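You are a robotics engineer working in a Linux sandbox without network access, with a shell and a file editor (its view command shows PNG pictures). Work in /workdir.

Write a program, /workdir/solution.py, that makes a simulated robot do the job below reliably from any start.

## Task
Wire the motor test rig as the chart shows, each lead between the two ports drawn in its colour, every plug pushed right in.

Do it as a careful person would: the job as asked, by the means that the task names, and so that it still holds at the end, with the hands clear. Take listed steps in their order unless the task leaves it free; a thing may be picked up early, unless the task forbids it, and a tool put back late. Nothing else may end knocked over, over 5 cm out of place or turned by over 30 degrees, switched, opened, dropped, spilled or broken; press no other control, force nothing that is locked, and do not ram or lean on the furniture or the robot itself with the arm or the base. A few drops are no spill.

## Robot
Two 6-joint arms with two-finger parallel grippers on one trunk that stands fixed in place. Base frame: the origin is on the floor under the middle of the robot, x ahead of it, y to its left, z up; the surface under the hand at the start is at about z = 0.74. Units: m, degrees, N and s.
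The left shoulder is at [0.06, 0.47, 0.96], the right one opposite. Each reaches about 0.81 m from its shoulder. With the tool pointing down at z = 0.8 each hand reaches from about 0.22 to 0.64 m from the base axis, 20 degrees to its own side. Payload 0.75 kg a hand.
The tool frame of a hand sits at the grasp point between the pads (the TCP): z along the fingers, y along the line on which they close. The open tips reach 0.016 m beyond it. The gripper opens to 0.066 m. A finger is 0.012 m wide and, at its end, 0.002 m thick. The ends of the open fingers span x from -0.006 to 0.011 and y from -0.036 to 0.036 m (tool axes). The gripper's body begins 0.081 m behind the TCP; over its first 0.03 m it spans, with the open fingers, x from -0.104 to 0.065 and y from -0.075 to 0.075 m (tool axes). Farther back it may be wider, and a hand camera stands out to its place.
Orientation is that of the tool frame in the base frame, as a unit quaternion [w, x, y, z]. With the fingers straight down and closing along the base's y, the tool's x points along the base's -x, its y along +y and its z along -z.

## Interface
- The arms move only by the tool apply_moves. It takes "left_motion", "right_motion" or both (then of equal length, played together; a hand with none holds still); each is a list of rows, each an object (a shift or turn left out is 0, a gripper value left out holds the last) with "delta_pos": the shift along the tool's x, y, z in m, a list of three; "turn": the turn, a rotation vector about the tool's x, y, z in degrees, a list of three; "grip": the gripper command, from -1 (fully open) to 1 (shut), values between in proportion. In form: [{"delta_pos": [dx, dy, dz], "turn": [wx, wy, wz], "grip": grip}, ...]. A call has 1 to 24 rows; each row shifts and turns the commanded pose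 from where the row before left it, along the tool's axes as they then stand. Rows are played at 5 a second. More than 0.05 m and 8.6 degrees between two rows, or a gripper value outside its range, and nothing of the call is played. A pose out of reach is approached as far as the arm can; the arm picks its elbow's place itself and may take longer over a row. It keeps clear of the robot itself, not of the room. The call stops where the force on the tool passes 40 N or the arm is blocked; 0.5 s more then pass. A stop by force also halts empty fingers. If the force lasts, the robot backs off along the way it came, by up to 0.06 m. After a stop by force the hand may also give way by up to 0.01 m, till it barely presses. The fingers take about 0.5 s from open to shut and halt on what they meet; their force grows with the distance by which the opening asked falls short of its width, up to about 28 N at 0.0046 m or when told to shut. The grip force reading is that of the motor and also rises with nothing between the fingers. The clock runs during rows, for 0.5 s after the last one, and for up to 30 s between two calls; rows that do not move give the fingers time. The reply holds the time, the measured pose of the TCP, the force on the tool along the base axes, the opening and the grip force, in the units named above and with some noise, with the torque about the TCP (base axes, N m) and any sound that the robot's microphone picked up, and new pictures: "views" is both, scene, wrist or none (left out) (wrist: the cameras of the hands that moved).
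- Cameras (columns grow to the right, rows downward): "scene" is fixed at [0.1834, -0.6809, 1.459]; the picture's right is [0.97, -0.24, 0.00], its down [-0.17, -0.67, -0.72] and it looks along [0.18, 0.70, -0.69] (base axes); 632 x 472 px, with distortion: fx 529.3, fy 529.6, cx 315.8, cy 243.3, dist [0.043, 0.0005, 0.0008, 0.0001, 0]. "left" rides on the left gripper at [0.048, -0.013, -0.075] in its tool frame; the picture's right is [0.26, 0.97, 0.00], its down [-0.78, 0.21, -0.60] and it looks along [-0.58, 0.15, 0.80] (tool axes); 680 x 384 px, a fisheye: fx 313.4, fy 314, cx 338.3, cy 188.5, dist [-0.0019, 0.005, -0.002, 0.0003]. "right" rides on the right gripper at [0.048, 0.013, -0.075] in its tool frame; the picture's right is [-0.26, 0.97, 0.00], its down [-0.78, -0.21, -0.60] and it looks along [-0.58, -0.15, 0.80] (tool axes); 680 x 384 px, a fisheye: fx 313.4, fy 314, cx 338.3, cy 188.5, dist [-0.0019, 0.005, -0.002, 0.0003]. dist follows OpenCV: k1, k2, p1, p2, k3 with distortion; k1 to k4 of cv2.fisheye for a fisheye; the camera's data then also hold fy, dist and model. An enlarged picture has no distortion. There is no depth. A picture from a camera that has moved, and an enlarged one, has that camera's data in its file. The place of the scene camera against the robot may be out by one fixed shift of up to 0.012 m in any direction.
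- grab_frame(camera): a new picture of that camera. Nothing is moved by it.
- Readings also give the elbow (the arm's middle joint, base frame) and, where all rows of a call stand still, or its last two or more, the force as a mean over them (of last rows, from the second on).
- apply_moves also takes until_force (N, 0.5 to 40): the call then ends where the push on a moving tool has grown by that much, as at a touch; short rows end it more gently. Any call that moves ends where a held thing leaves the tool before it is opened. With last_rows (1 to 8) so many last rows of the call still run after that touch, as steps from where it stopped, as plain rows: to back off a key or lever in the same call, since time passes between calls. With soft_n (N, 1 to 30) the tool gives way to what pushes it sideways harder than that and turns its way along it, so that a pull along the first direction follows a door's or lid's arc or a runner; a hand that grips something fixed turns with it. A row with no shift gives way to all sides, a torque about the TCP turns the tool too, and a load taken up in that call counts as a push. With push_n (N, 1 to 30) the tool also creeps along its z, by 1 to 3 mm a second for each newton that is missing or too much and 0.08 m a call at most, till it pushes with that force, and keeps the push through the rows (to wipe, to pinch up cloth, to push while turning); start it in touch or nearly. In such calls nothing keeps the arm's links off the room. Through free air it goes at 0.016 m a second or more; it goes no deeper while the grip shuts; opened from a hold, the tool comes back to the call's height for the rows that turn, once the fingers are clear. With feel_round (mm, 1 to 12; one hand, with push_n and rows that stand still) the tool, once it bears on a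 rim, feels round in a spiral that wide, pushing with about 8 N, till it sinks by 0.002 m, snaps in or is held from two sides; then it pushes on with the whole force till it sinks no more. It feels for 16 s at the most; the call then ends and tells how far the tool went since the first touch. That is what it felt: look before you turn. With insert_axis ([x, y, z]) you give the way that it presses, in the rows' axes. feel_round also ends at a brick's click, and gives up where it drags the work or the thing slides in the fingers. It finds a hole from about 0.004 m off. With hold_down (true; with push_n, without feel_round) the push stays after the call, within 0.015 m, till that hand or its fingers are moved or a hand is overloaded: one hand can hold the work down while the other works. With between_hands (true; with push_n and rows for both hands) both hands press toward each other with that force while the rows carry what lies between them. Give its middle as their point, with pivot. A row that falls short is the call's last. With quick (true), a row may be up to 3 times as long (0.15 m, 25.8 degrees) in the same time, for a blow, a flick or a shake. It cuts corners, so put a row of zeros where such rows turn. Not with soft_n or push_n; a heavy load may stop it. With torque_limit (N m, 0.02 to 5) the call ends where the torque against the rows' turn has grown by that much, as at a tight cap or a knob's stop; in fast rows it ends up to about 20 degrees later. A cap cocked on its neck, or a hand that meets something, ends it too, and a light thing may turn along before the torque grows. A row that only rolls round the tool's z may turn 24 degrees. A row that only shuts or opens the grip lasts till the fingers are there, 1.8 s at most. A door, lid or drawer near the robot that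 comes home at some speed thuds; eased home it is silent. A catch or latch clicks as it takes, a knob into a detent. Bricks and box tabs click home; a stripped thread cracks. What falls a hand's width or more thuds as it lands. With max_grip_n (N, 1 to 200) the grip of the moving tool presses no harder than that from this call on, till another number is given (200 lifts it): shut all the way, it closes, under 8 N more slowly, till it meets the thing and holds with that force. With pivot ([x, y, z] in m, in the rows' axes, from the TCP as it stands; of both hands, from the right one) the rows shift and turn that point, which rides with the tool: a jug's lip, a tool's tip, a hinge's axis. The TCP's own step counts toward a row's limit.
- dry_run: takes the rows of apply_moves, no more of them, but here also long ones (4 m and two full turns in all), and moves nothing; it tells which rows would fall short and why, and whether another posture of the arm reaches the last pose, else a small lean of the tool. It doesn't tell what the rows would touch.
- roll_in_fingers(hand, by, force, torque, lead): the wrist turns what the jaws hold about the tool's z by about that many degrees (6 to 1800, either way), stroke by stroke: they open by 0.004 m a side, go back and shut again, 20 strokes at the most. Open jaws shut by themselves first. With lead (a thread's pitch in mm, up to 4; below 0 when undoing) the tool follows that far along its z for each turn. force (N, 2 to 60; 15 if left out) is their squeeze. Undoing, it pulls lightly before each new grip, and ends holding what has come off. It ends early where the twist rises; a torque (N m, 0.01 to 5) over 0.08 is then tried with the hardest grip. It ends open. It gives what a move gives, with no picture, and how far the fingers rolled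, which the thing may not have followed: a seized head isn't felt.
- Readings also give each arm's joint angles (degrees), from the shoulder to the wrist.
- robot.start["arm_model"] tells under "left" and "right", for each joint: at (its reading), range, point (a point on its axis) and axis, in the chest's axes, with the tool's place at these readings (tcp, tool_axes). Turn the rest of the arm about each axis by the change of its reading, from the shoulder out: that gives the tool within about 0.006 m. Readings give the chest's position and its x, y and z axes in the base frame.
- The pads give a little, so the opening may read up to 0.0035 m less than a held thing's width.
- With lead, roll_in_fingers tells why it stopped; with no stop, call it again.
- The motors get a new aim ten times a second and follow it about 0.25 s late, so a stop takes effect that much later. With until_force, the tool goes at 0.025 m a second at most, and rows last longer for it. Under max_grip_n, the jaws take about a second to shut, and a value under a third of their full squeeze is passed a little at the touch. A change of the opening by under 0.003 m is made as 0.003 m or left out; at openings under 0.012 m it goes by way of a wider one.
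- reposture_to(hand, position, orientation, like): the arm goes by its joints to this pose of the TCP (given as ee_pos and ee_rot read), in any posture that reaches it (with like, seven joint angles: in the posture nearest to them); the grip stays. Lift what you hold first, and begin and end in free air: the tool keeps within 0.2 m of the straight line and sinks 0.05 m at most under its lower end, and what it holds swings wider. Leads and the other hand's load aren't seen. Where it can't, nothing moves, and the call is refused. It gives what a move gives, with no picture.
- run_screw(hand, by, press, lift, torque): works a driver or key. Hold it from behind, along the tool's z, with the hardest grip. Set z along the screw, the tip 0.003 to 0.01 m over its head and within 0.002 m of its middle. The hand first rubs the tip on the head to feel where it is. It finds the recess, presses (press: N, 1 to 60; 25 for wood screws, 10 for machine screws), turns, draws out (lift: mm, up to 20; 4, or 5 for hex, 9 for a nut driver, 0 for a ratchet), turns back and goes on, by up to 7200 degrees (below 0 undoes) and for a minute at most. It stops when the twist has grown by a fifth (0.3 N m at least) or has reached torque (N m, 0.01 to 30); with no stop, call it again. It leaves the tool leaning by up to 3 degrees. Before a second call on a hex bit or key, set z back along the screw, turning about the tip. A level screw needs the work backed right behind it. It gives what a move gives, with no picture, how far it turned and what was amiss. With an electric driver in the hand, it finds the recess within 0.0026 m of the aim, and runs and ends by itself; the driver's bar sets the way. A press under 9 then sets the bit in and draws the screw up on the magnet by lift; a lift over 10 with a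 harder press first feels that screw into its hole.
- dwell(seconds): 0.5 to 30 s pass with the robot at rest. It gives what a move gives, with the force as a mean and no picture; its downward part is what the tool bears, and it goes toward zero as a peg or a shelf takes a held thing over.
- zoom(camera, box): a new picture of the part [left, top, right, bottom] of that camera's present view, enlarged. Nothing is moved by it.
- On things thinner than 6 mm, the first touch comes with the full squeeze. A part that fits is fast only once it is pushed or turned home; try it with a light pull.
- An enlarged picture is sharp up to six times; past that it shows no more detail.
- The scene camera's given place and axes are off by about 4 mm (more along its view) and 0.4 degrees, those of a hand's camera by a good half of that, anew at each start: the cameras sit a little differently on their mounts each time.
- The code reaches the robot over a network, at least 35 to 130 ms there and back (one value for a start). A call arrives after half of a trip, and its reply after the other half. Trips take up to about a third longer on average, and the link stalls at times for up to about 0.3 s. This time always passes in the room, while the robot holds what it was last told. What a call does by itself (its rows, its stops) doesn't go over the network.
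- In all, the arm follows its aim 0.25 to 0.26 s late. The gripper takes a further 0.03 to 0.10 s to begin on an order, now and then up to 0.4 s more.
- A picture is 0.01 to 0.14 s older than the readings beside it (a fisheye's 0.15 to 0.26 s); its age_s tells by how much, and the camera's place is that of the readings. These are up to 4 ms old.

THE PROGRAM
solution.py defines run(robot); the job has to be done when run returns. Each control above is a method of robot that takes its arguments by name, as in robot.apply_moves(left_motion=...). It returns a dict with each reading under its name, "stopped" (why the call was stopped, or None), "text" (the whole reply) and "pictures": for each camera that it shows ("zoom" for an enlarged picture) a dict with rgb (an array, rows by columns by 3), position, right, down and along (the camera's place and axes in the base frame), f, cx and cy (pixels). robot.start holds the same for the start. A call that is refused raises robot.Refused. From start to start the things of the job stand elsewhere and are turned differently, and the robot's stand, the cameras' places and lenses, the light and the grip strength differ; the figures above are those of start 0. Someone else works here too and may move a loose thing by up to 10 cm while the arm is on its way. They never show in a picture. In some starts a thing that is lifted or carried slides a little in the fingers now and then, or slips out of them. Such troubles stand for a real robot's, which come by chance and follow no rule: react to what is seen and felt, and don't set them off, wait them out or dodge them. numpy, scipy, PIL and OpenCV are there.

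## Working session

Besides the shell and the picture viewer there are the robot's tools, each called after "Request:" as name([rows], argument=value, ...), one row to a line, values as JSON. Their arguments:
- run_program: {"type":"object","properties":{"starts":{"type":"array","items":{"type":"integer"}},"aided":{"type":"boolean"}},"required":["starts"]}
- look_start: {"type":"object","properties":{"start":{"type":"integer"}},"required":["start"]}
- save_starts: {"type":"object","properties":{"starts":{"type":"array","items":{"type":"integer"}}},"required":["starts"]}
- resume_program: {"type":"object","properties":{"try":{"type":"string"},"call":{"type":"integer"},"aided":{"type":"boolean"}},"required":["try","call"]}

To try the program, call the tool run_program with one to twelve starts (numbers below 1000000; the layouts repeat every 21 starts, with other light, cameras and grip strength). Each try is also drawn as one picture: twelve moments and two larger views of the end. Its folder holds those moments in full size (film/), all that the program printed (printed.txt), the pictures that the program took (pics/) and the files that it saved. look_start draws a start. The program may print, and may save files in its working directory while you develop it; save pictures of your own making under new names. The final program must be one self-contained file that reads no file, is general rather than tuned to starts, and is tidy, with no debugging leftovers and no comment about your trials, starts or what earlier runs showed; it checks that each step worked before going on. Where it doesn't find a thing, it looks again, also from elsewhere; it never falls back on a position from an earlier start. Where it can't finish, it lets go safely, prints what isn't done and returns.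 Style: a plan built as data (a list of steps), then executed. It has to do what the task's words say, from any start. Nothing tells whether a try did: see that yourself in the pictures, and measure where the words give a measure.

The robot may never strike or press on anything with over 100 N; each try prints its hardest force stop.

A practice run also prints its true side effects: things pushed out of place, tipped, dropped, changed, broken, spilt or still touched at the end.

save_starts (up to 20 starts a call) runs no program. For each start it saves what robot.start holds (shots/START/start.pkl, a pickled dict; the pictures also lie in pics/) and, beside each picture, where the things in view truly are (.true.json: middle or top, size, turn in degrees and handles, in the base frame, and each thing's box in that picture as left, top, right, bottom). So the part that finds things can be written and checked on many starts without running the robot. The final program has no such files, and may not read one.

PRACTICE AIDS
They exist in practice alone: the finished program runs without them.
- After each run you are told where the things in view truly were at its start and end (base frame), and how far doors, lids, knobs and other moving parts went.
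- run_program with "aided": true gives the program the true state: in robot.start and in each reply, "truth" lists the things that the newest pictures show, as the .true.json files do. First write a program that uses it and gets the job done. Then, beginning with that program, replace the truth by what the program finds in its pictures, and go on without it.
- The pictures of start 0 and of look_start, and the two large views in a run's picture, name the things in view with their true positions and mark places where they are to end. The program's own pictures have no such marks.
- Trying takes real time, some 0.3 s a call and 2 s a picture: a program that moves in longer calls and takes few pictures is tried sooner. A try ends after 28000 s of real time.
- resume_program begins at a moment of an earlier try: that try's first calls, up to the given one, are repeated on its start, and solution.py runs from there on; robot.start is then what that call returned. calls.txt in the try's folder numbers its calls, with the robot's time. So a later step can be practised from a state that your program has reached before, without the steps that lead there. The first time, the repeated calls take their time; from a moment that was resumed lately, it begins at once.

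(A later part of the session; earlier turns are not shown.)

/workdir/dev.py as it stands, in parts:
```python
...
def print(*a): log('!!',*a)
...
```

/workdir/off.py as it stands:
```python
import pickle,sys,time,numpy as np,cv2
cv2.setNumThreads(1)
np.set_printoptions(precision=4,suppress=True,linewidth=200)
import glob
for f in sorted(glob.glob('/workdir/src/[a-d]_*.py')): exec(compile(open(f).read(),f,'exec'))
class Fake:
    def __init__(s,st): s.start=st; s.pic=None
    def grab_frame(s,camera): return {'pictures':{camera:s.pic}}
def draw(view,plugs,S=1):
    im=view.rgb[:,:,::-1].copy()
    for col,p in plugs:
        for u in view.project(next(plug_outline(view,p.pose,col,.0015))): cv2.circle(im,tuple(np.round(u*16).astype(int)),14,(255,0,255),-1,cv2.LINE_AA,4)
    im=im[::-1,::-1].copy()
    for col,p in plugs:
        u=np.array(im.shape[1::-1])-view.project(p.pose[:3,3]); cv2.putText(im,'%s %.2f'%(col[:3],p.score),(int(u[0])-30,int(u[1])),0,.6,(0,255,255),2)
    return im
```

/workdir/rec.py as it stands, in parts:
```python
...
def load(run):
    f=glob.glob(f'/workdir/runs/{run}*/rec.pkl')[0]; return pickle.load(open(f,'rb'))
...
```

View /workdir/start0/pics/000_scene.png

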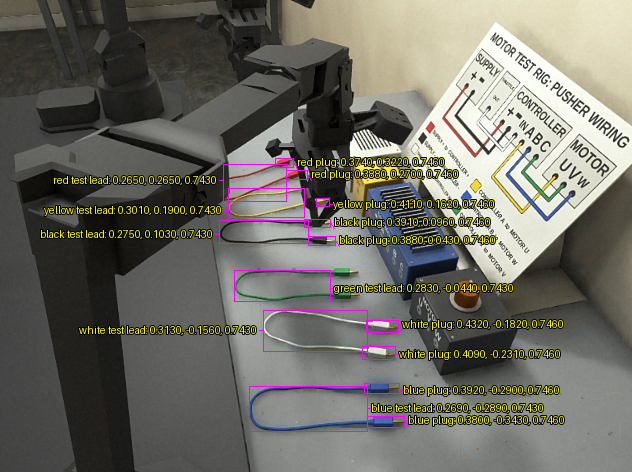

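```bash
cd /workdir && cat > t1.py <<'E'
from rec import *
import sys
st,R,M=load(sys.argv[1]); a,b=int(sys.argv[2]),int(sys.argv[3]); arm=sys.argv[4] if len(sys.argv)>4 else None
np.set_printoptions(precision=2,suppress=True,linewidth=220)
for m in M:
    if a<=m['call']<=b and (arm is None or m['arm']==arm):
        r=m['reply']; n=m['arm']
        print(m['call'],n[0],'/'.join(m['by'][-2:]).ljust(20),m['n'],'xyz',(m['tool'][:3,3]*1000).round(1),'q-qc',np.degrees(m['q']-m['qc']).round(2),''.join('+' if x else '-' for x in m['rising']),'b1',np.degrees(m['bias'][:,1]).round(2),'F',np.round(r[n+'_contact_force']), 'gap %.1f'%(r[n+'_finger_gap']*1000), (r['stopped'] or '')[:60])
E
python3 t1.py 012_start0 178 300 left; python3 -c "
from rec import *
st,R,M=load('012_start0')
for m in M:
    if m['call'] in (270,271,225,114,115): print(m['call'],m['reply']['text'])
"
```

```text
180 l travel/move          18 xyz [283.4 -12.4 864.3] q-qc [-0.42 -0.32  0.44  0.23 -0.52 -0.29] ++--++ b1 [-0.74 -0.62] F [-4. 11.  0.] gap 65.8 
182 l travel/move          11 xyz [386.9 162.4 808.6] q-qc [-0.18 -0.02 -0.64  0.66  0.3  -0.6 ] -++--+ b1 [-0.73 -0.59] F [-1.  0.  3.] gap 65.8 
184 l grasp/move           3 xyz [395.1 164.1 788.6] q-qc [-0.09 -0.15 -0.9   1.33  0.6  -1.07] -++--+ b1 [-0.56 -0.35] F [ 2. -2.  2.] gap 23.8 
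185 l grasp/move           3 xyz [395.6 164.8 770.8] q-qc [-0.1  -0.14 -0.85  1.32  0.28 -1.08] -++--+ b1 [-0.55 -0.33] F [ 0. -2.  4.] gap 23.8 
187 l grasp/move           3 xyz [395.8 166.  760.2] q-qc [-0.13 -0.11 -0.68  0.27  0.22 -0.15] +++--+ b1 [-0.54 -0.31] F [ 1. -2.  3.] gap 23.8 
188 l grasp/grip           0 xyz [395.1 166.  759.7] q-qc [-0.21 -0.1  -0.68  1.03  0.15 -0.87] +++--+ b1 [-0.54 -0.31] F [-2.  2.  6.] gap 10.9 
189 l pick/move            9 xyz [355.4 166.5 792.4] q-qc [-0.3   1.92 -0.07  0.4  -0.3  -0.39] +--++- b1 [-0.54 -0.31] F [ 1.  1. -5.] gap 10.9 
191 l travel/move          12 xyz [266.7   1.5 786.4] q-qc [-0.3  -0.68 -0.63  0.23  1.22 -0.46] +++--+ b1 [-0.31 -0.16] F [-1.  4.  2.] gap 10.9 
192 l lay_down/move        5 xyz [266.8   0.8 785.2] q-qc [-0.32 -3.26  0.08  0.61  3.49 -1.61] ++---+ b1 [-0.59 -0.57] F [-1.  2.  3.] gap 10.9 
193 l release/grip         0 xyz [266.8   1.  784.6] q-qc [-0.32 -3.2   0.12  0.57  3.42 -1.44] ++---+ b1 [-0.59 -0.57] F [-1.  2.  2.] gap 21.8 
194 l release/move         4 xyz [260.8   3.9 848.9] q-qc [-0.32  0.02 -1.11  0.47  3.61 -1.73] +--++- b1 [-0.59 -0.57] F [ 0.  2. -5.] gap 21.8 
195 l release/grip         0 xyz [260.8   3.  850.9] q-qc [-0.26 -0.01 -1.45  0.44  4.   -1.7 ] +--++- b1 [-1.   -0.85] F [ 0.  1. -5.] gap 65.5 
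196 l travel/move          17 xyz [ 327.1  401.  1004.1] q-qc [ 0.2  -0.58 -3.7  -0.15  5.46  0.51] ---++- b1 [-1.   -0.85] F [-0. -0. -3.] gap 65.5 
224 l travel/move          13 xyz [400.2 220.4 829.6] q-qc [-0.1  -4.48 -0.8   4.03  4.36 -4.69] +++--+ b1 [-1.41 -1.12] F [ 1. -1.  4.] gap 65.5 
226 l travel/move          4 xyz [358.9 208.  883. ] q-qc [ 0.13 -3.35 -1.29 -0.59  4.56  0.28] -+-++- b1 [-1.69 -1.53] F [-5.  5.  0.] gap 65.5 
228 l travel/move          3 xyz [359.3 267.7 882.9] q-qc [ 0.03 -1.87 -2.26 -0.09  5.53 -0.1 ] --++-- b1 [-1.96 -1.95] F [ 5. -6. -2.] gap 65.5 
230 l travel/move          6 xyz [358.  133.5 873.1] q-qc [-0.29 -2.89 -1.26  0.01  4.38 -0.53] ++--++ b1 [-2.38 -2.22] F [-4.  7.  0.] gap 65.5 
232 l travel/move          8 xyz [237.4 269.3 880.5] q-qc [ 0.26 -3.21 -2.44 -0.27  6.87  0.03] +-+--+ b1 [-2.65 -2.63] F [ 3. -6. -1.] gap 65.5 
234 l travel/move          6 xyz [238.1 135.3 868.4] q-qc [-0.21 -3.47 -0.88 -0.37  4.41 -0.2 ] ++-+++ b1 [-3.06 -2.91] F [-2.  8. -0.] gap 65.5 
236 l travel/move          13 xyz [331.8 399.9 988.7] q-qc [-0.14 -1.03 -3.2  -0.17  5.28 -0.03] ---++- b1 [-3.34 -3.32] F [ 1. -2. -4.] gap 65.5 
264 l travel/move          10 xyz [354.3 271.8 816. ] q-qc [-0.1  -5.23 -0.94  3.54  5.53 -4.09] +++--+ b1 [-3.14 -3.19] F [ 2. -1.  4.] gap 65.5 
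266 l grasp/move           3 xyz [355.8 274.  792. ] q-qc [-0.21 -5.65 -0.27  6.4   4.57 -6.95] +++--+ b1 [-3.34 -3.53] F [ 1. -0.  4.] gap 20.7 
267 l grasp/move           4 xyz [353.7 273.6 774.6] q-qc [-0.08 -5.74  0.53  7.96  4.44 -8.49] ++---+ b1 [-3.28 -3.6 ] F [-3.  3.  4.] gap 20.7 
269 l grasp/move           5 xyz [356.  271.2 767. ] q-qc [ 0.02 -6.09  0.89  8.57  3.9  -9.25] -+---+ b1 [-3.21 -3.67] F [-6.  3.  8.] gap 20.7 
270 l grasp/move           3 xyz [357.8 273.3 767.5] q-qc [-0.15 -6.09  0.86  7.65  3.42 -8.4 ] -+--++ b1 [-3.21 -3.67] F [-3.  3.  3.] gap 20.7 
271 l grasp/grip           0 xyz [358.6 273.9 767.4] q-qc [-0.18 -6.02  0.87  6.96  3.45 -7.8 ] -+--++ b1 [-3.21 -3.67] F [-0.  0.  3.] gap 0.0 
272 l release/grip         0 xyz [358.5 273.5 767.5] q-qc [-0.17 -6.02  0.77  7.38  3.54 -8.19] -+--++ b1 [-3.21 -3.67] F [-3.  4.  5.] gap 22.1 
273 l release/move         4 xyz [346.  273.2 819.7] q-qc [-0.28 -3.59 -0.18  4.29  4.62 -5.1 ] +--++- b1 [-3.21 -3.67] F [ 1.  0. -5.] gap 22.1 
274 l release/grip         0 xyz [346.3 273.  820.2] q-qc [-0.24 -3.64 -0.22  4.15  4.67 -4.96] +--++- b1 [-3.28 -3.6 ] F [ 1. -0. -6.] gap 66.1 
275 l travel/move          5 xyz [345.7 317.4 821.3] q-qc [ 0.04 -6.13 -0.6   5.52  5.39 -6.38] -++--+ b1 [-3.28 -3.6 ] F [ 1. -1.  3.] gap 66.1 
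277 l grasp/move           4 xyz [349.7 321.7 796.9] q-qc [  0.06  -6.51  -0.     9.76   4.63 -10.25] -++--+ b1 [-3.21 -3.67] F [ 1. -2.  2.] gap 24.1 
278 l grasp/move           4 xyz [350.1 320.3 779. ] q-qc [ -0.03  -6.42   0.58  12.07   3.93 -12.57] -+---+ b1 [-3.14 -3.74] F [-1.  1.  3.] gap 24.1 
280 l grasp/move           5 xyz [349.7 319.3 768.6] q-qc [ -0.32  -6.47   1.02  13.74   3.42 -14.29] ++---+ b1 [-3.07 -3.81] F [-3.  3.  2.] gap 24.1 
281 l grasp/move           3 xyz [350.4 320.8 769.2] q-qc [ -0.17  -6.44   0.92  12.71   3.24 -13.41] ++--++ b1 [-3.07 -3.81] F [-2.  2.  2.] gap 24.1 
282 l grasp/grip           0 xyz [350.8 320.9 769.3] q-qc [ -0.17  -6.43   0.91  12.35   3.24 -13.07] ++--++ b1 [-3.07 -3.81] F [-1.  2.  2.] gap 10.9 
283 l pick/move            4 xyz [349.3 316.2 808.9] q-qc [-0.03 -4.14 -0.01  7.52  4.68 -8.04] +--++- b1 [-3.07 -3.81] F [-1.  1. -6.] gap 10.9 
285 l travel/move          5 xyz [350.5 354.4 803.2] q-qc [ -0.09  -6.67  -0.34  10.06   5.6  -10.67] -++--+ b1 [-3.14 -3.74] F [ 1. -1.  3.] gap 10.9 
286 l lay_down/move        6 xyz [345.9 353.4 781. ] q-qc [ -0.19  -6.76   0.07  14.79   5.1  -15.18] +++--+ b1 [-3.07 -3.81] F [-0.  1.  3.] gap 10.9 
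287 l release/grip         0 xyz [346.  352.8 780.8] q-qc [ -0.24  -6.78   0.23  14.61   4.59 -15.09] +++--+ b1 [-3.07 -3.81] F [ 0. -2.  3.] gap 21.8 
288 l release/move         4 xyz [340.9 350.8 838.6] q-qc [-0.33 -4.22 -0.5   5.16  5.4  -5.85] +--++- b1 [-3.07 -3.81] F [-0.  0. -6.] gap 21.8 
289 l release/grip         0 xyz [341.4 350.5 839.6] q-qc [-0.34 -4.37 -0.54  5.22  5.41 -5.91] +--++- b1 [-3.14 -3.74] F [ 2.  0. -5.] gap 65.8 
290 l travel/move          6 xyz [337.8 350.9 820.6] q-qc [ -0.15  -7.33  -0.48  16.75   3.18 -17.64] +++--+ b1 [-3.14 -3.74] F [ 1. -1.  3.] gap 65.8 
292 l grasp/move           4 xyz [341.9 356.2 793.6] q-qc [  0.12  -7.21   0.48  18.54   1.42 -19.39] -+--++ b1 [-3.07 -3.81] F [-3.  2.  4.] gap 21.0 
293 l grasp/move           4 xyz [342.1 357.3 777.3] q-qc [ -0.03  -7.51   1.04  18.51  -0.02 -19.34] -+--++ b1 [-3.   -3.88] F [-3.  2.  4.] gap 21.0 
295 l grasp/move           5 xyz [344.3 356.2 767.3] q-qc [ -0.25  -7.39   1.27  16.65  -1.05 -17.71] ++--++ b1 [-2.98 -3.9 ] F [-4.  3.  3.] gap 21.0 
296 l grasp/move           3 xyz [345.2 354.9 768. ] q-qc [ -0.22  -7.5    1.06  17.22  -1.17 -18.05] ++--++ b1 [-2.98 -3.9 ] F [-1.  2.  3.] gap 21.0 
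297 l grasp/grip           0 xyz [345.9 354.8 767.8] q-qc [ -0.19  -7.34   1.06  16.14  -1.05 -17.16] ++--++ b1 [-2.98 -3.9 ] F [-2.  1.  3.] gap 10.9 
298 l pick/move            4 xyz [340.7 350.6 809.3] q-qc [ -0.02  -5.28   0.02  18.05   2.76 -18.72] +--++- b1 [-2.98 -3.9 ] F [ 0.  1. -6.] gap 10.9 
300 l travel/move          5 xyz [316.  389.1 799.7] q-qc [  0.38  -8.24  -0.25  25.65   2.44 -26.18] -++--+ b1 [-3.05 -3.83] F [-1. -1.  2.] gap 10.9 
114 time: 185.9
left_ee_pos: [0.3361, 0.4008, 0.9824]
left_ee_rot: [0.02, 0.013, 1.0, 0.015]
left_contact_force: [0.2, 0.5, 1.4]
left_wrist_torque: [-0.01, 0.16, -0.01]
left_finger_gap: 0.0658
left_finger_force: 0.1
left_joint angles: [15.6, -13.0, 0.0, 119.2, -2.2, 72.2, 14.7]
left_elbow: [0.051, 0.472, 1.2659]
right_ee_pos: [0.4566, -0.0108, 0.8054]
right_ee_rot: [0.241, -0.031, 0.968, 0.062]
right_contact_force: [0.5, -3.4, -6.1]
right_wrist_torque: [0.08, -0.23, 0.01]
right_finger_gap: 0.0109
right_finger_force: 28.0
right_joint angles: [54.9, 47.6, 0.0, 69.7, -26.4, 42.4, 67.6]
right_elbow: [0.2112, -0.2562, 1.1181]
right joints allow a turn about the tool's z of: [100.0, -240.0]
chest position: [0.0002, 0.0, 0.9598]
chest axes: [[1.0, 0.0, -0.0003], [0.0, 1.0, -0.0001], [0.0003, 0.0001, 1.0]]
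stops so far: 2, the hardest at 40 N
stopped in row 5 (right hand): the force on the tool passed its limit at 40 N (the readings are from after the stop); the commanded pose is now the measured one
115 time: 188.4
left_ee_pos: [0.3361, 0.4008, 0.9823]
left_ee_rot: [0.02, 0.013, 1.0, 0.015]
left_contact_force: [0.7, 0.2, 0.2]
left_wrist_torque: [0.01, 0.16, 0.0]
left_finger_gap: 0.0658
left_finger_force: 0.0
left_joint angles: [15.6, -13.0, 0.0, 119.2, -2.3, 72.2, 14.7]
left_elbow: [0.051, 0.472, 1.2659]
right_ee_pos: [0.4321, -0.0091, 0.8074]
right_ee_rot: [0.243, -0.036, 0.967, 0.068]
right_contact_force: [-0.2, -1.2, -1.1]
right_wrist_torque: [0.0, -0.06, 0.04]
right_finger_gap: 0.0
right_finger_force: 19.0
right_joint angles: [57.1, 44.7, 0.0, 75.2, -28.6, 40.3, 71.5]
right_elbow: [0.1981, -0.257, 1.1309]
right joints allow a turn about the tool's z of: [100.0, -240.0]
chest position: [-0.0, -0.0001, 0.9598]
chest axes: [[1.0, 0.0, 0.0], [0.0, 1.0, 0.0], [0.0, 0.0, 1.0]]
stops so far: 2, the hardest at 40 N
stopped in row 8 (right hand): the held thing left the tool; the commanded pose is now the measured one
270 time: 421.5
left_ee_pos: [0.3609, 0.2588, 0.7669]
left_ee_rot: [0.169, -0.082, 0.982, 0.013]
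left_contact_force: [-3.3, 3.0, 2.8]
left_wrist_torque: [-0.24, -0.1, -0.13]
left_finger_gap: 0.0207
left_finger_force: 0.2
left_joint angles: [43.3, 22.7, 0.0, 126.7, -41.0, 23.8, 89.7]
left_elbow: [0.1839, 0.353, 1.214]
right_ee_pos: [0.3305, -0.4068, 0.981]
right_ee_rot: [0.006, -0.027, 0.999, -0.017]
right_contact_force: [3.4, 1.2, -1.9]
right_wrist_torque: [0.03, -0.08, -0.02]
right_finger_gap: 0.0661
right_finger_force: 0.1
right_joint angles: [14.6, -13.2, 0.0, 119.7, -2.1, 73.4, 12.0]
right_elbow: [0.05, -0.4733, 1.2659]
left joints allow a turn about the tool's z of: [260.0, -80.0]
chest position: [-0.0, -0.0001, 0.9598]
chest axes: [[1.0, 0.0, 0.0], [0.0, 1.0, 0.0], [0.0, 0.0, 1.0]]
stops so far: 2, the hardest at 40 N
271 time: 422.9
left_ee_pos: [0.3617, 0.2594, 0.7668]
left_ee_rot: [0.171, -0.082, 0.982, 0.014]
left_contact_force: [-0.3, 0.5, 3.4]
left_mean force: [-1.0, 0.59, 3.22]
left_wrist_torque: [0.15, 0.02, 0.06]
left_finger_gap: 0.0
left_finger_force: 21.8
left_joint angles: [43.4, 22.8, 0.0, 126.7, -41.8, 23.9, 90.5]
left_elbow: [0.1841, 0.3519, 1.2131]
right_ee_pos: [0.3304, -0.4069, 0.981]
right_ee_rot: [0.006, -0.027, 0.999, -0.017]
right_contact_force: [3.7, 1.6, -0.9]
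right_mean force: [4.16, 1.1, -0.94]
right_wrist_torque: [0.0, -0.11, -0.01]
right_finger_gap: 0.0661
right_finger_force: 0.1
right_joint angles: [14.6, -13.2, 0.0, 119.7, -2.1, 73.4, 12.0]
right_elbow: [0.05, -0.4733, 1.2659]
left joints allow a turn about the tool's z of: [260.0, -80.0]
chest position: [-0.0, -0.0001, 0.9598]
chest axes: [[1.0, 0.0, 0.0], [0.0, 1.0, 0.0], [0.0, 0.0, 1.0]]
stops so far: 2, the hardest at 40 N
```

```bash
cd /workdir && python3 -c "
from rec import *
import re,collections
st,R,M=load('012_start0')
for m in M:
    if m['call'] in (191,192,193): print(m['call'],m['reply']['text'], {k:v for k,v in m['reply'].items() if k!='text' and not k.startswith(('left','right','chest'))})
C=collections.Counter()
for f in glob.glob('runs/01*/rec.pkl'):
    st,R,M=pickle.load(open(f,'rb'))
    for m in M:
        for l in m['reply']['text'].split('\n'):
            if not re.match(r'(left_|right_|time|chest|stops so far|(left|right) joints allow)',l): C[re.sub(r'-?\d+(\.\d+)?','#',l)]+=1
for k,v in C.most_common(): print(v,k)
"
```

```text
191 time: 300.1
left_ee_pos: [0.2638, -0.0115, 0.7862]
left_ee_rot: [0.2, 0.025, 0.979, -0.004]
left_contact_force: [-1.2, 4.1, 1.6]
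left_wrist_torque: [0.22, 0.0, 0.07]
left_finger_gap: 0.0109
left_finger_force: 28.7
left_joint angles: [75.3, 42.7, 0.0, 81.9, -28.4, 51.8, 89.4]
left_elbow: [0.1231, 0.2309, 1.1399]
left hand out of reach, approached as far as the arm can: row 12 (row 12: the arm would meet the robot's body; short by 0.006 m and 0.0 degrees)
right_ee_pos: [0.3308, -0.4093, 0.9815]
right_ee_rot: [0.009, -0.027, 0.999, -0.02]
right_contact_force: [3.0, 0.6, -1.5]
right_wrist_torque: [-0.04, -0.08, 0.0]
right_finger_gap: 0.0655
right_finger_force: 0.0
right_joint angles: [14.4, -13.5, 0.0, 119.9, -2.5, 73.2, 12.0]
right_elbow: [0.0481, -0.4728, 1.2661]
left joints allow a turn about the tool's z of: [40.0, -40.0]
chest position: [-0.0, -0.0001, 0.9598]
chest axes: [[1.0, 0.0, 0.0], [0.0, 1.0, 0.0], [0.0, 0.0, 1.0]]
stops so far: 2, the hardest at 40 N {'stopped': None, 'time': 300.1, 'stops so far': '2, the hardest at 40 N'}
192 time: 301.1
left_ee_pos: [0.2639, -0.0122, 0.785]
left_ee_rot: [0.2, 0.026, 0.979, -0.005]
left_contact_force: [-1.2, 1.9, 2.6]
left_wrist_torque: [0.24, 0.02, 0.12]
left_finger_gap: 0.0109
left_finger_force: 28.0
left_joint angles: [75.3, 42.8, 0.0, 81.9, -28.5, 51.5, 89.4]
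left_elbow: [0.1231, 0.2309, 1.1399]
left hand out of reach, approached as far as the arm can: row 2 (row 2: the arm would meet the robot's body; short by 0.005 m and 1.0 degrees)
right_ee_pos: [0.3308, -0.4093, 0.9815]
right_ee_rot: [0.009, -0.027, 0.999, -0.02]
right_contact_force: [2.5, 0.2, -0.2]
right_wrist_torque: [-0.02, -0.03, 0.03]
right_finger_gap: 0.0655
right_finger_force: 0.0
right_joint angles: [14.4, -13.5, 0.0, 119.9, -2.5, 73.2, 12.0]
right_elbow: [0.0481, -0.4728, 1.2661]
left joints allow a turn about the tool's z of: [0.0, -40.0]
chest position: [-0.0, -0.0001, 0.9598]
chest axes: [[1.0, 0.0, 0.0], [0.0, 1.0, 0.0], [0.0, 0.0, 1.0]]
stops so far: 2, the hardest at 40 N {'stopped': None, 'time': 301.1, 'stops so far': '2, the hardest at 40 N'}
193 time: 302.5
left_ee_pos: [0.2639, -0.012, 0.7843]
left_ee_rot: [0.2, 0.025, 0.979, -0.005]
left_contact_force: [-1.4, 2.0, 1.7]
left_mean force: [-0.38, 2.59, 2.62]
left_wrist_torque: [0.02, 0.04, 0.05]
left_finger_gap: 0.0218
left_finger_force: 0.0
left_joint angles: [75.3, 42.9, 0.0, 81.9, -28.5, 51.5, 89.6]
left_elbow: [0.123, 0.2299, 1.139]
right_ee_pos: [0.3307, -0.4094, 0.9816]
right_ee_rot: [0.009, -0.027, 0.999, -0.02]
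right_contact_force: [2.9, 1.0, -0.1]
right_mean force: [2.68, 0.68, -1.11]
right_wrist_torque: [-0.04, -0.07, 0.03]
right_finger_gap: 0.0655
right_finger_force: 0.0
right_joint angles: [14.4, -13.5, 0.0, 119.9, -2.5, 73.2, 12.0]
right_elbow: [0.0481, -0.4728, 1.2661]
left joints allow a turn about the tool's z of: [0.0, -40.0]
chest position: [-0.0, -0.0001, 0.9598]
chest axes: [[1.0, 0.0, 0.0], [0.0, 1.0, 0.0], [0.0, 0.0, 1.0]]
stops so far: 2, the hardest at 40 N {'stopped': None, 'time': 302.5, 'stops so far': '2, the hardest at 40 N'}
74 heard: snap
41 stopped in row # (left hand): the force on the tool passed its limit at # N (the readings are from after the stop); the commanded pose is now the measured one
23 heard: pop
15 right hand out of reach, approached as far as the arm can: row # (row #: the arm would meet the robot's body; short by # m and # degrees)
11 stopped in row # (right hand): the force on the tool passed its limit at # N (the readings are from after the stop); the commanded pose is now the measured one
9 left hand out of reach, approached as far as the arm can: row # (row #: the arm would meet the robot's body; short by # m and # degrees)
7 left hand out of reach, approached as far as the arm can: row # (row #: the arm is stretched; short by # m and # degrees)
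4 right hand out of reach, approached as far as the arm can: row # (row #: joint # at its end (# is at the shoulder); short by # m and # degrees)
2 stopped in row # (left hand): the held thing left the tool; the commanded pose is now the measured one
1 heard: thud
1 stopped in row # (right hand): the held thing left the tool; the commanded pose is now the measured one
```

```bash
cd /workdir && python3 -c "
from rec import *
import re,collections
for f in sorted(glob.glob('runs/0*/rec.pkl')):
    try: st,R,M=pickle.load(open(f,'rb'))
    except Exception as e: continue
    for m in M:
        r=m['reply']; n=m['arm']
        for l in r['text'].split('\n'):
            if 'out of reach' in l: print(f[5:16],m.get('call'),n[0],'/'.join(m['by'][:2]),r[n+'_ee_pos'],r[n+'_joint angles'],r[n+'_elbow'],l.split('(',1)[1][7:])
print(st['arm_model']['left'])
print(st['text'])
"; python3 t1.py 012_start4 0 110 | cut -c1-200
```

```text
010_start0/ 184 l relay/lay_down [0.2663, -0.0134, 0.7821] [74.8, 43.2, 0.0, 81.7, -27.9, 50.7, 88.9] [0.125, 0.23, 1.138] the arm would meet the robot's body; short by 0.005 m and 0.0 degrees)
010_start0/ 726 l look_down/travel [0.1515, 0.3389, 0.8706] [62.6, -29.9, 0.0, 157.0, -8.1, 48.3, 64.8] [0.0149, 0.557, 1.2501]  the arm would meet the robot's body; short by 0.011 m and 0.0 degrees)
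010_start0/ 733 l look_down/travel [0.1544, 0.3427, 0.8696] [59.1, -29.0, 0.0, 156.6, -5.9, 48.8, 59.7] [0.0121, 0.55, 1.251] the arm would meet the robot's body; short by 0.025 m and 0.0 degrees)
010_start0/ 754 r look_down/travel [0.1793, -0.4105, 0.87] [34.1, -36.9, 0.0, 160.8, -6.4, 51.7, 33.0] [-0.05, -0.544, 1.2361] the arm would meet the robot's body; short by 0.018 m and 0.0 degrees)
010_start0/ 760 r look_down/travel [0.1896, -0.5434, 0.862] [-29.2, -27.5, 0.0, 157.3, -0.3, 49.0, -34.4] [-0.015, -0.4279, 1.2541] the arm would meet the robot's body; short by 0.009 m and 0.0 degrees)
010_start0/ 765 l look_down/travel [0.3912, -0.0443, 0.8938] [58.8, 64.6, 0.0, 14.5, -4.7, 95.0, 54.6] [0.214, 0.2161, 1.035] the arm is stretched; short by 0.034 m and 0.0 degrees)
010_start0/ 767 l look_down/travel [0.3908, -0.0449, 0.8941] [58.8, 64.9, 0.0, 13.7, -4.7, 95.4, 54.5] [0.214, 0.216, 1.0329] the arm is stretched; short by 0.04 m and 1.0 degrees)
010_start0/ 769 l look_down/travel [0.3901, -0.0455, 0.8943] [58.9, 65.4, 0.0, 12.8, -4.7, 95.8, 54.5] [0.214, 0.215, 1.0308] the arm is stretched; short by 0.044 m and 1.0 degrees)
010_start0/ 771 l look_down/travel [0.39, -0.0456, 0.8942] [58.9, 65.4, 0.0, 12.8, -4.8, 95.8, 54.5] [0.214, 0.215, 1.0308] the arm is stretched; short by 0.037 m and 1.0 degrees)
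010_start0/ 773 l look_down/travel [0.3893, -0.0462, 0.8941] [59.0, 65.7, 0.0, 12.1, -4.8, 96.2, 54.6] [0.2129, 0.2149, 1.0291] the arm is stretched; short by 0.042 m and 1.0 degrees)
010_start0/ 775 l look_down/travel [0.3891, -0.0462, 0.894] [59.0, 65.8, 0.0, 12.1, -4.8, 96.2, 54.6] [0.2129, 0.2149, 1.0291] the arm is stretched; short by 0.048 m and 1.0 degrees)
010_start0/ 777 l look_down/travel [0.3885, -0.0466, 0.8936] [59.0, 65.8, 0.0, 12.1, -4.5, 96.2, 54.6] [0.213, 0.2139, 1.029] the arm is stretched; short by 0.04 m and 1.0 degrees)
010_start3/ 704 l look_down/travel [0.188, 0.549, 0.864] [-35.1, -30.1, 0.0, 158.5, 3.4, 47.7, -41.2] [-0.0209, 0.4133, 1.2491]  the arm would meet the robot's body; short by 0.006 m and 0.0 degrees)
010_start3/ 706 l look_down/travel [0.1894, 0.4943, 0.865] [-13.0, -36.5, 0.0, 161.6, 2.0, 50.2, -18.3] [-0.067, 0.441, 1.237] the arm would meet the robot's body; short by 0.015 m and 0.0 degrees)
012_start0/ 191 l lay_down/travel [0.2638, -0.0115, 0.7862] [75.3, 42.7, 0.0, 81.9, -28.4, 51.8, 89.4] [0.1231, 0.2309, 1.1399]  the arm would meet the robot's body; short by 0.006 m and 0.0 degrees)
012_start0/ 192 l relay/lay_down [0.2639, -0.0122, 0.785] [75.3, 42.8, 0.0, 81.9, -28.5, 51.5, 89.4] [0.1231, 0.2309, 1.1399] the arm would meet the robot's body; short by 0.005 m and 1.0 degrees)
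012_start4/ 1786 r look_down/travel [0.1846, -0.4077, 0.8644] [31.6, -35.6, 0.0, 161.6, -4.8, 47.7, 36.2] [-0.0469, -0.536, 1.2389]  the arm would meet the robot's body; short by 0.012 m and 0.0 degrees)
012_start4/ 1789 l look_down/travel [0.18, 0.4076, 0.882] [25.6, -35.1, 0.0, 156.9, 1.6, 57.1, 26.3] [-0.0521, 0.524, 1.24] the arm would meet the robot's body; short by 0.003 m and 0.0 degrees)
012_start4/ 1804 r look_down/travel [0.1834, -0.575, 0.8592] [-43.9, -26.1, 0.0, 157.2, 4.0, 44.8, -45.6] [0.0031, -0.4159, 1.256] the arm would meet the robot's body; short by 0.006 m and 0.0 degrees)
012_start4/ 1811 r look_down/travel [0.1643, -0.6018, 0.8626] [-55.3, -26.0, 0.0, 156.3, 4.3, 44.9, -60.0] [0.0161, -0.406, 1.2561] the arm would meet the robot's body; short by 0.004 m and 0.0 degrees)
012_start4/ 1818 r look_down/travel [0.1678, -0.5965, 0.8621] [-52.3, -25.7, 0.0, 156.2, 3.1, 45.4, -55.8] [0.013, -0.4091, 1.256] the arm would meet the robot's body; short by 0.021 m and 0.0 degrees)
012_start4/ 1825 r look_down/travel [0.1706, -0.5935, 0.8616] [-51.4, -25.6, 0.0, 156.3, 3.7, 45.4, -54.6] [0.013, -0.4111, 1.256] the arm would meet the robot's body; short by 0.023 m and 1.0 degrees)
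012_start4/ 1832 r look_down/travel [0.1734, -0.5919, 0.8611] [-50.8, -25.7, 0.0, 156.5, 4.4, 44.8, -53.9] [0.0119, -0.4109, 1.256] the arm would meet the robot's body; short by 0.022 m and 0.0 degrees)
012_start4/ 1838 r look_down/travel [0.2006, -0.478, 0.8626] [-2.3, -35.9, 0.0, 162.1, -1.0, 46.1, -3.5] [-0.0681, -0.465, 1.238]  the arm would meet the robot's body; short by 0.009 m and 0.0 degrees)
012_start4/ 1851 r look_down/travel [0.1785, -0.5802, 0.8659] [-46.3, -29.3, 0.0, 157.7, 3.9, 45.5, -49.9] [-0.005, -0.4019, 1.2512] the arm would meet the robot's body; short by 0.017 m and 0.0 degrees)
012_start4/ 1857 r look_down/travel [0.2, -0.462, 0.8661] [5.8, -37.3, 0.0, 162.1, -2.4, 47.2, 6.0] [-0.074, -0.4841, 1.235]  the arm would meet the robot's body; short by 0.003 m and 0.0 degrees)
012_start4/ 2921 r look_down/travel [0.1832, -0.1671, 0.8509] [71.4, 7.4, 0.0, 124.5, -8.0, 46.9, 77.0] [0.0909, -0.3769, 1.2501] the arm would meet the robot's body; short by 0.007 m and 0.0 degrees)
012_start4/ 2993 r look_down/travel [0.1863, -0.0311, 0.845] [76.9, 27.4, 0.0, 93.8, -7.9, 56.5, 81.5] [0.1032, -0.284, 1.199]  the arm would meet the robot's body; short by 0.009 m and 0.0 degrees)
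012_start4/ 3042 r look_down/travel [0.1737, -0.3575, 0.8663] [50.5, -28.6, 0.0, 157.2, -6.4, 46.9, 58.8] [0.0019, -0.5399, 1.2521]  the arm would meet the robot's body; short by 0.026 m and 0.0 degrees)
012_start4/ 3060 r look_down/travel [0.1813, -0.4836, 0.8799] [-5.7, -43.9, 0.0, 161.5, -0.5, 56.3, -1.1] [-0.104, -0.4539, 1.2171]  the arm would meet the robot's body; short by 0.011 m and 0.0 degrees)
012_start4/ 3075 l look_down/travel [0.1835, 0.4108, 0.8664] [24.4, -32.7, 0.0, 159.3, 1.0, 51.2, 25.0] [-0.042, 0.5159, 1.245] the arm would meet the robot's body; short by 0.023 m and 0.0 degrees)
012_start4/ 3096 r look_down/travel [0.4257, 0.0636, 0.8533] [62.2, 69.7, 0.0, 15.5, -22.2, 82.4, 64.7] [0.2011, -0.203, 1.008] joint 2 at its end (1 is at the shoulder); short by 0.032 m and 1.0 degrees)
012_start4/ 3098 r look_down/travel [0.4259, 0.0637, 0.8528] [62.2, 69.7, 0.0, 15.5, -22.2, 82.3, 64.6] [0.2011, -0.203, 1.008] joint 2 at its end (1 is at the shoulder); short by 0.039 m and 2.0 degrees)
012_start4/ 3100 r look_down/travel [0.4269, 0.0649, 0.8556] [62.2, 70.6, 0.0, 13.2, -22.2, 83.2, 64.3] [0.201, -0.202, 1.0032] joint 2 at its end (1 is at the shoulder); short by 0.04 m and 2.0 degrees)
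012_start4/ 3102 r look_down/travel [0.4271, 0.0647, 0.855] [62.2, 71.1, 0.0, 12.3, -22.3, 83.6, 64.1] [0.201, -0.2021, 1.0008] joint 2 at its end (1 is at the shoulder); short by 0.038 m and 3.0 degrees)
{'at': [60.65, 18.44, 0.0, 64.28, 0.06, 98.04, 60.48], 'range': [[-175.0, 175.0], [-104.0, 70.0], [0.0, 0.0], [2.0, 178.0], [-175.0, 175.0], [-105.0, 126.0], [-175.0, 175.0]], 'point': [[0.06, 0.47, -0.048], [0.06, 0.47, 0.0], [0.06, 0.47, 0.0], [0.1342, 0.338, 0.2658], [0.2315, 0.1651, 0.2911], [0.2801, 0.0787, 0.3038], [0.2793, 0.0798, 0.199]], 'axis': [[0.0, 0.0, -1.0], [0.8716, 0.4902, 0.0], [0.0, 0.0, 0.0], [0.8716, 0.4902, 0.0], [-0.4862, 0.8646, -0.1267], [0.8717, 0.4901, -0.0011], [0.0074, -0.011, 0.9999]], 'slides': [False, False, False, False, False, False, False], 'tcp': [0.2787, 0.0809, 0.104], 'tool_axes': [[-1.0, 0.0023, 0.0067], [0.0023, 0.9999, 0.011], [-0.0066, 0.011, -0.9999]]}
time: 0.0
left_ee_pos: [0.2788, 0.0807, 1.064]
left_ee_rot: [-0.004, 0.002, 1.0, 0.005]
left_contact_force: [0.0, -0.5, 1.2]
left_wrist_torque: [0.0, 0.05, 0.01]
left_finger_gap: 0.0659
left_finger_force: 0.1
left_joint angles: [60.6, 18.4, 0.0, 64.3, 0.1, 98.0, 60.5]
left_elbow: [0.1341, 0.338, 1.2261]
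right_ee_pos: [0.3491, -0.2309, 1.0565]
right_ee_rot: [-0.003, 0.0, 1.0, -0.003]
right_contact_force: [0.7, 0.2, 0.6]
right_wrist_torque: [0.0, 0.02, 0.01]
right_finger_gap: 0.0659
right_finger_force: 0.0
right_joint angles: [39.6, 3.5, 0.0, 86.4, 0.0, 90.7, 39.6]
right_elbow: [0.1201, -0.421, 1.2559]
chest position: [-0.0002, 0.0001, 0.9599]
chest axes: [[1.0, -0.0004, 0.0], [0.0004, 1.0, 0.0], [0.0, 0.0, 1.0]]
1 l travel/move          14 xyz [330.7 400.8 985.9] q-qc [-0.72  0.72  0.03  0.81  0.01 -0.79] --++-- b1 [0. 0.] F [ 8. -2.  2.] gap 65.9 
2 r travel/move          9 xyz [ 342.  -336.3  867.1] q-qc [ 0.35 -0.94 -0.33  0.32  0.54  0.11] -+++-- b1 [0. 0.] F [0. 1. 3.] gap 65.9 
4 r travel/move          12 xyz [330.6 -61.9 924.4] q-qc [ 0.   -0.78  0.56 -0.15  0.29 -0.38] ++--++ b1 [-0.28 -0.41] F [-2. -8. -1.] gap 65.9 
6 r travel/move          6 xyz [ 391.4 -197.9  894.1] q-qc [ 0.27  1.55 -0.88 -0.46  0.8   0.51] --++-- b1 [-0.5  -0.75] F [ 6.  6. -1.] gap 65.9 
8 r travel/move          4 xyz [ 413.  -141.6  849.7] q-qc [-0.27 -0.7   0.51  0.    0.42  0.12] ++-+-- b1 [-0.5  -0.75] F [-5. -4.  2.] gap 65.9 
10 r travel/move          9 xyz [434.4 -79.2 849. ] q-qc [-0.1  -0.32  0.09  0.09  0.29 -0.25] ++--++ b1 [-0.55 -0.82] F [-4. -8.  1.] gap 65.9 
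12 r travel/move          15 xyz [ 330.3 -399.   981.7] q-qc [ 0.02  1.11 -0.48  0.43 -0.05 -0.21] --+++- b1 [-0.44 -0.67] F [ 6.  3. -0.] gap 65.9 
13 l travel/move          6 xyz [338.1 338.1 863.7] q-qc [-0.18 -1.01  0.81  0.69  0.29 -0.26] ++-+-+ b1 [-0.41 -0.28] F [-6.  3.  1.] gap 65.9 
15 l travel/move          12 xyz [332.   59.7 923.4] q-qc [-0.26 -0.74  0.68 -0.2  -0.33  0.07] ++--++ b1 [-0.69 -0.69] F [-3.  8.  0.] gap 65.9 
17 l travel/move          8 xyz [364.5 195.1 894.8] q-qc [ 0.67  0.75 -0.19 -0.44  0.44  1.28] --++-- b1 [-0.79 -0.84] F [ 6. -6. -2.] gap 65.9 
19 l travel/move          4 xyz [405.8 140.1 850.3] q-qc [ 0.06 -0.98  0.75  0.54  0.08 -0.2 ] -+-+-- b1 [-1.04 -1.  ] F [-6.  4.  1.] gap 65.9 
21 l travel/move          9 xyz [416.4  80.2 849.6] q-qc [-0.19 -0.87  0.69  0.48 -0.46 -0.16] ++--++ b1 [-1.09 -1.08] F [-5.  8. -0.] gap 65.9 
23 l travel/move          11 xyz [341.1  78.  960.5] q-qc [-0.09  1.07 -0.71  1.02 -0.41 -0.95] +-+-++ b1 [-1.09 -1.09] F [ 4. -7. -3.] gap 65.9 
25 l travel/move          18 xyz [342.2 444.2 866. ] q-qc [ 0.32 -0.83  0.93  1.37 -0.39 -0.65] -+-++- b1 [-0.91 -0.96] F [-7. -1. -0.] gap 65.9 
27 l travel/move          5 xyz [346.2 327.6 869.8] q-qc [-0.   -1.13  0.82  0.69 -0.32 -0.16] ++--++ b1 [-0.88 -0.92] F [-6.  3.  0.] gap 65.9 
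29 l travel/move          5 xyz [348.8 208.4 869.8] q-qc [-0.28 -1.02  0.61  0.44 -0.24 -0.27] ++--++ b1 [-1.  -1.1] F [-6.  6. -1.] gap 65.9 
31 l travel/move          5 xyz [346.   88.  865.7] q-qc [-0.09 -0.88  1.21  0.19 -0.93 -0.07] ++-+++ b1 [-1.03 -1.14] F [-6.  7. -1.] gap 65.9 
33 l travel/move          14 xyz [327.5 402.3 981.3] q-qc [-0.43  0.59  0.1   0.78  0.04 -0.57] --+++- b1 [-1.01 -1.11] F [ 5. -2. -1.] gap 65.9 
34 r travel/move          16 xyz [344.7  -7.5 862.8] q-qc [-0.15 -0.57  0.78  0.07 -0.4  -0.16] ++--++ b1 [-0.68 -0.83] F [ -5. -10.   0.] gap 65.9 
36 r travel/move          5 xyz [ 346.6 -125.7  866.2] q-qc [ 0.14  1.63 -0.39 -0.19  0.15  0.16] --++-- b1 [-0.69 -0.83] F [ 5.  7. -2.] gap 65.9 
38 r travel/move          5 xyz [ 344.6 -245.5  865.1] q-qc [ 0.31  1.43 -0.46 -0.07  0.34  0.33] --++-- b1 [-0.69 -0.83] F [ 5.  6. -2.] gap 65.9 
40 r travel/move          5 xyz [ 343.9 -364.8  865.3] q-qc [ 0.48  1.08 -0.3   0.28  0.29  0.65] --++-- b1 [-0.61 -0.78] F [ 6.  3. -2.] gap 65.9 
42 r travel/move          13 xyz [ 406.7 -117.7  806.9] q-qc [-0.21 -0.13 -0.48  0.05  0.7   0.03] +++--+ b1 [-0.65 -0.81] F [-2. -3.  3.] gap 65.9 
44 r grasp/move           2 xyz [ 432.3 -112.8  800.9] q-qc [ 0.11 -0.35  0.13 -0.12  0.1   0.05] -+-+-- b1 [-0.47 -0.53] F [-3. -2.  2.] gap 18.9 
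45 r grasp/move           3 xyz [ 428.  -114.7  782.8] q-qc [-0.25 -0.62 -0.25  0.13  0.14 -0.43] +++--+ b1 [-0.48 -0.55] F [2. 1. 4.] gap 18.9 
47 r grasp/move           2 xyz [ 429.1 -110.2  776.3] q-qc [-0.19 -0.39 -0.02  0.26  0.48 -0.52] ++---+ b1 [-0.6  -0.73] F [-4. -5.  4.] gap 18.9 
48 r grasp/grip           0 xyz [ 429.6 -109.7  776.5] q-qc [-0.1  -0.34 -0.1  -0.05  0.45 -0.09] ++---+ b1 [-0.6  -0.73] F [-2. -6.  2.] gap 10.9 
49 r pick/move            3 xyz [ 428.3 -108.8  794.4] q-qc [-0.14  2.1   0.1   0.38  0.06 -0.31] +--++- b1 [-0.6  -0.73] F [ 3.  1. -5.] gap 10.9 
51 r travel/move          7 xyz [ 385.7 -128.3  779.9] q-qc [-0.02 -0.28 -0.72  0.13  0.34 -0.15] +++--+ b1 [-0.49 -0.65] F [1. 1. 3.] gap 10.9 
52 r lay_down/move        4 xyz [ 388.9 -128.1  773.5] q-qc [ 0.24 -2.04 -0.42 -0.28  0.68 -0.23] -++--+ b1 [-0.41 -0.53] F [-6. -3. 25.] gap 10.9 
53 r release/grip         0 xyz [ 389.6 -130.9  773.5] q-qc [ 0.06 -2.06 -0.43 -0.38  1.24 -0.3 ] -++--+ b1 [-0.41 -0.53] F [-11. -12.  28.] gap 20.2 
54 r release/move         4 xyz [ 383.4 -131.7  816.2] q-qc [-0.09  2.01 -0.08  0.04  0.44  0.07] +--++- b1 [-0.41 -0.53] F [ 0. -1. -6.] gap 21.8 
55 r release/grip         0 xyz [ 383.1 -130.8  816.9] q-qc [ 0.01  1.93 -0.06 -0.03  0.37  0.11] +--++- b1 [-0.32 -0.47] F [ 1. -0. -5.] gap 65.9 
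56 r travel/move          1 xyz [ 367.9 -131.9  810.8] q-qc [-0.17  1.78 -0.64 -0.07  0.75  0.  ] +-++-- b1 [-0.32 -0.47] F [ 5.  7. -4.] gap 65.9 
58 r travel/move          8 xyz [ 378.4 -134.3  814.9] q-qc [ 0.14 -0.67 -0.17  0.25  0.41 -0.31] -++--+ b1 [-0.4  -0.53] F [-0.  1.  3.] gap 65.9 
60 r grasp/move           2 xyz [ 376.  -134.8  799. ] q-qc [-0.21 -0.56 -0.43  0.38  0.64 -0.43] +++--- b1 [-0.54 -0.73] F [1. 0. 3.] gap 18.6 
61 r grasp/move           3 xyz [ 376.  -134.3  783.4] q-qc [-0.04 -0.73 -0.43  0.02  0.78 -0.03] +++--+ b1 [-0.54 -0.74] F [1. 1. 4.] gap 18.6 
63 r grasp/move           2 xyz [ 379.5 -133.9  774.6] q-qc [ 0.3  -0.55  0.13 -0.13  0.7   0.19] -+-+-- b1 [-0.61 -0.84] F [-5. -4.  3.] gap 18.6 
64 r grasp/grip           0 xyz [ 380.  -133.7  774.6] q-qc [ 0.21 -0.57  0.17 -0.04  0.46  0.19] -+-+-- b1 [-0.61 -0.84] F [-4. -2.  2.] gap 10.9 
65 r pick/move            7 xyz [ 342.9 -120.2  795. ] q-qc [-0.15  1.63  0.3  -0.03  0.01 -0.19] +--++- b1 [-0.61 -0.84] F [ 1.  1. -6.] gap 10.9 
67 r travel/move          13 xyz [ 433.5 -300.9  799.2] q-qc [ 0.09 -0.71 -0.41  0.39  0.54 -0.05] -++--+ b1 [-0.64 -0.86] F [-0. -0.  4.] gap 10.9 
68 r line_up/move         2 xyz [ 440.3 -299.2  798.6] q-qc [ 0.24 -0.54 -0.04  1.27  0.45 -0.6 ] -+-++- b1 [-0.63 -0.84] F [-6. -3.  1.] gap 10.9 
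70 r line_up/move         2 xyz [ 447.3 -300.7  797.7] q-qc [ 0.49 -0.46  0.11  0.56  0.86  0.26] -+---- b1 [-0.56 -0.74] F [-5. -2.  3.] gap 10.9 
72 r line_up/move         1 xyz [ 451.8 -302.5  798.3] q-qc [ 0.28 -0.5   0.22  0.87  0.61 -0.51] -+-+-- b1 [-0.5  -0.65] F [-4. -2.  3.] gap 10.9 
74 r line_up/move         1 xyz [ 452.2 -302.8  798.5] q-qc [-0.21  1.55  0.14  1.21  0.42 -1.06] +---++ b1 [-0.49 -0.64] F [ 1.  0. -6.] gap 10.9 
76 r line_up/move         1 xyz [ 452.3 -302.8  798.6] q-qc [-0.19  1.5  -0.33  0.88  0.57 -0.61] +-+--+ b1 [-0.49 -0.64] F [ 7.  2. -4.] gap 10.9 
78 r line_up/move         1 xyz [ 452.1 -302.5  798.7] q-qc [-0.11  1.47 -0.32  0.71  0.7  -0.58] +-++-- b1 [-0.51 -0.66] F [ 5.  3. -4.] gap 10.9 
80 r line_up/move         1 xyz [ 453.  -302.3  798.5] q-qc [ 0.33  1.44 -0.17  0.23  0.25  0.22] --++-- b1 [-0.55 -0.68] F [ 4.  2. -5.] gap 10.9 
82 r line_up/move         1 xyz [ 452.9 -302.6  799. ] q-qc [ 0.39  1.35  0.4  -0.11  0.08  0.4 ] ---++- b1 [-0.57 -0.69] F [-1.  0. -6.] gap 10.9 
84 r plug_in/push         6 xyz [ 466.3 -303.5  802.2] q-qc [ 0.21 -0.71  0.32  1.01  0.28 -0.9 ] -+-++- b1 [-0.64 -0.74] F [-6. -2.  2.] gap 10.9 
85 r push_home/push       12 xyz [ 477.8 -304.9  807.5] q-qc [ 0.12 -0.12  0.45  1.37  0.52 -0.8 ] ++--++ b1 [-0.64 -0.74] F [-11.  -2.   4.] gap 10.9 
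86 r push_home/push       13 xyz [ 478.  -304.9  809. ] q-qc [ 0.33 -0.07  0.72  1.32  0.58 -0.85] ++--++ b1 [-0.64 -0.74] F [-14.  -2.   3.] gap 10.9 
87 r push_home/push       13 xyz [ 478.  -304.5  809.2] q-qc [ 0.26 -0.03  0.52  2.01  0.87 -1.43] ++--++ b1 [-0.64 -0.74] F [-17.  -4.   3.] gap 10.9 
88 r push_home/push       13 xyz [ 478.1 -304.9  809.4] q-qc [ 0.54  0.19  0.85  1.46  0.81 -0.74] ++--++ b1 [-0.64 -0.74] F [-14.  -1.   4.] gap 10.9 
89 r push_home/push       13 xyz [ 478.1 -305.2  811.1] q-qc [ 0.71  0.23  0.98  1.74  1.23 -0.82] ++--++ b1 [-0.64 -0.74] F [-19.  -1.   2.] gap 10.9 
90 r push_home/push       4 xyz [ 477.4 -304.4  810.4] q-qc [ 0.12 -0.48  0.33  0.17  0.24  0.23] ++--++ b1 [-0.64 -0.74] F [-5. -2.  3.] gap 10.9 
92 r release/grip         0 xyz [ 477.7 -304.1  810.2] q-qc [ 0.14 -0.41  0.24  0.2   0.24  0.1 ] ++--++ b1 [-0.64 -0.74] F [-4. -2.  3.] gap 21.8 
93 r release/move         4 xyz [ 470.7 -303.1  852.8] q-qc [-0.07  1.55  0.24  0.79  0.17 -0.66] +--++- b1 [-0.64 -0.74] F [ 0. -1. -6.] gap 21.8 
94 r release/grip         0 xyz [ 471.9 -302.7  854.4] q-qc [-0.02  1.51  0.    0.58  0.27 -0.35] +--++- b1 [-0.59 -0.7 ] F [ 4.  1. -3.] gap 65.8 
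96 r travel/move          2 xyz [ 445.8 -303.1  839.9] q-qc [-0.2   1.43 -0.6   1.88  0.79 -1.73] +-+--+ b1 [-0.59 -0.7 ] F [ 8.  3. -3.] gap 65.8 
98 r travel/move          13 xyz [423.  -62.7 809.2] q-qc [ 0.04 -0.5   0.03 -0.12  0.09  0.23] +++--+ b1 [-0.58 -0.7 ] F [0. 0. 3.] gap 65.8 
100 r travel/move          14 xyz [415.7 -84.9 823.5] q-qc [ 0.29 -0.55 -0.13 -0.38  0.1   0.33] -+++-- b1 [-0.6  -0.73] F [1. 2. 3.] gap 65.8 
102 r travel/move          1 xyz [408.2 -73.1 822. ] q-qc [-0.02 -0.62  0.97 -0.11 -0.64 -0.05] ++--++ b1 [-0.61 -0.74] F [-6. -7.  1.] gap 65.8 
104 r grasp/move           2 xyz [414.3 -64.  801.4] q-qc [-0.03 -0.51  0.61 -0.14 -0.09  0.1 ] ++-+-+ b1 [-0.64 -0.8 ] F [-6. -5.  2.] gap 23.8 
105 r grasp/move           3 xyz [414.2 -64.  785.7] q-qc [-0.03 -0.58 -0.17 -0.14  0.23  0.25] ++++-- b1 [-0.62 -0.76] F [1. 1. 2.] gap 23.8 
107 r grasp/move           3 xyz [418.4 -66.  776.8] q-qc [ 0.2  -0.62  0.34 -0.23  0.78  0.2 ] -+-+-- b1 [-0.63 -0.78] F [-8. -6.  5.] gap 23.8 
108 r grasp/move           1 xyz [419.2 -64.6 776.6] q-qc [-0.21 -0.6  -0.17  0.03  0.06 -0.07] ++++-+ b1 [-0.63 -0.78] F [ 2.  2. 13.] gap 23.5 
109 r grasp/grip           0 xyz [417.8 -63.4 776.4] q-qc [-0.04 -0.59 -0.13  0.16 -0.02 -0.1 ] ++++-+ b1 [-0.63 -0.78] F [-0. -1.  5.] gap 10.9 
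110 r pick/move            8 xyz [396.6 -95.4 795. ] q-qc [ 0.14  1.99  0.06  0.09 -0.04 -0.23] ----++ b1 [-0.63 -0.78] F [ 2.  3. -4.] gap 10.9 
```

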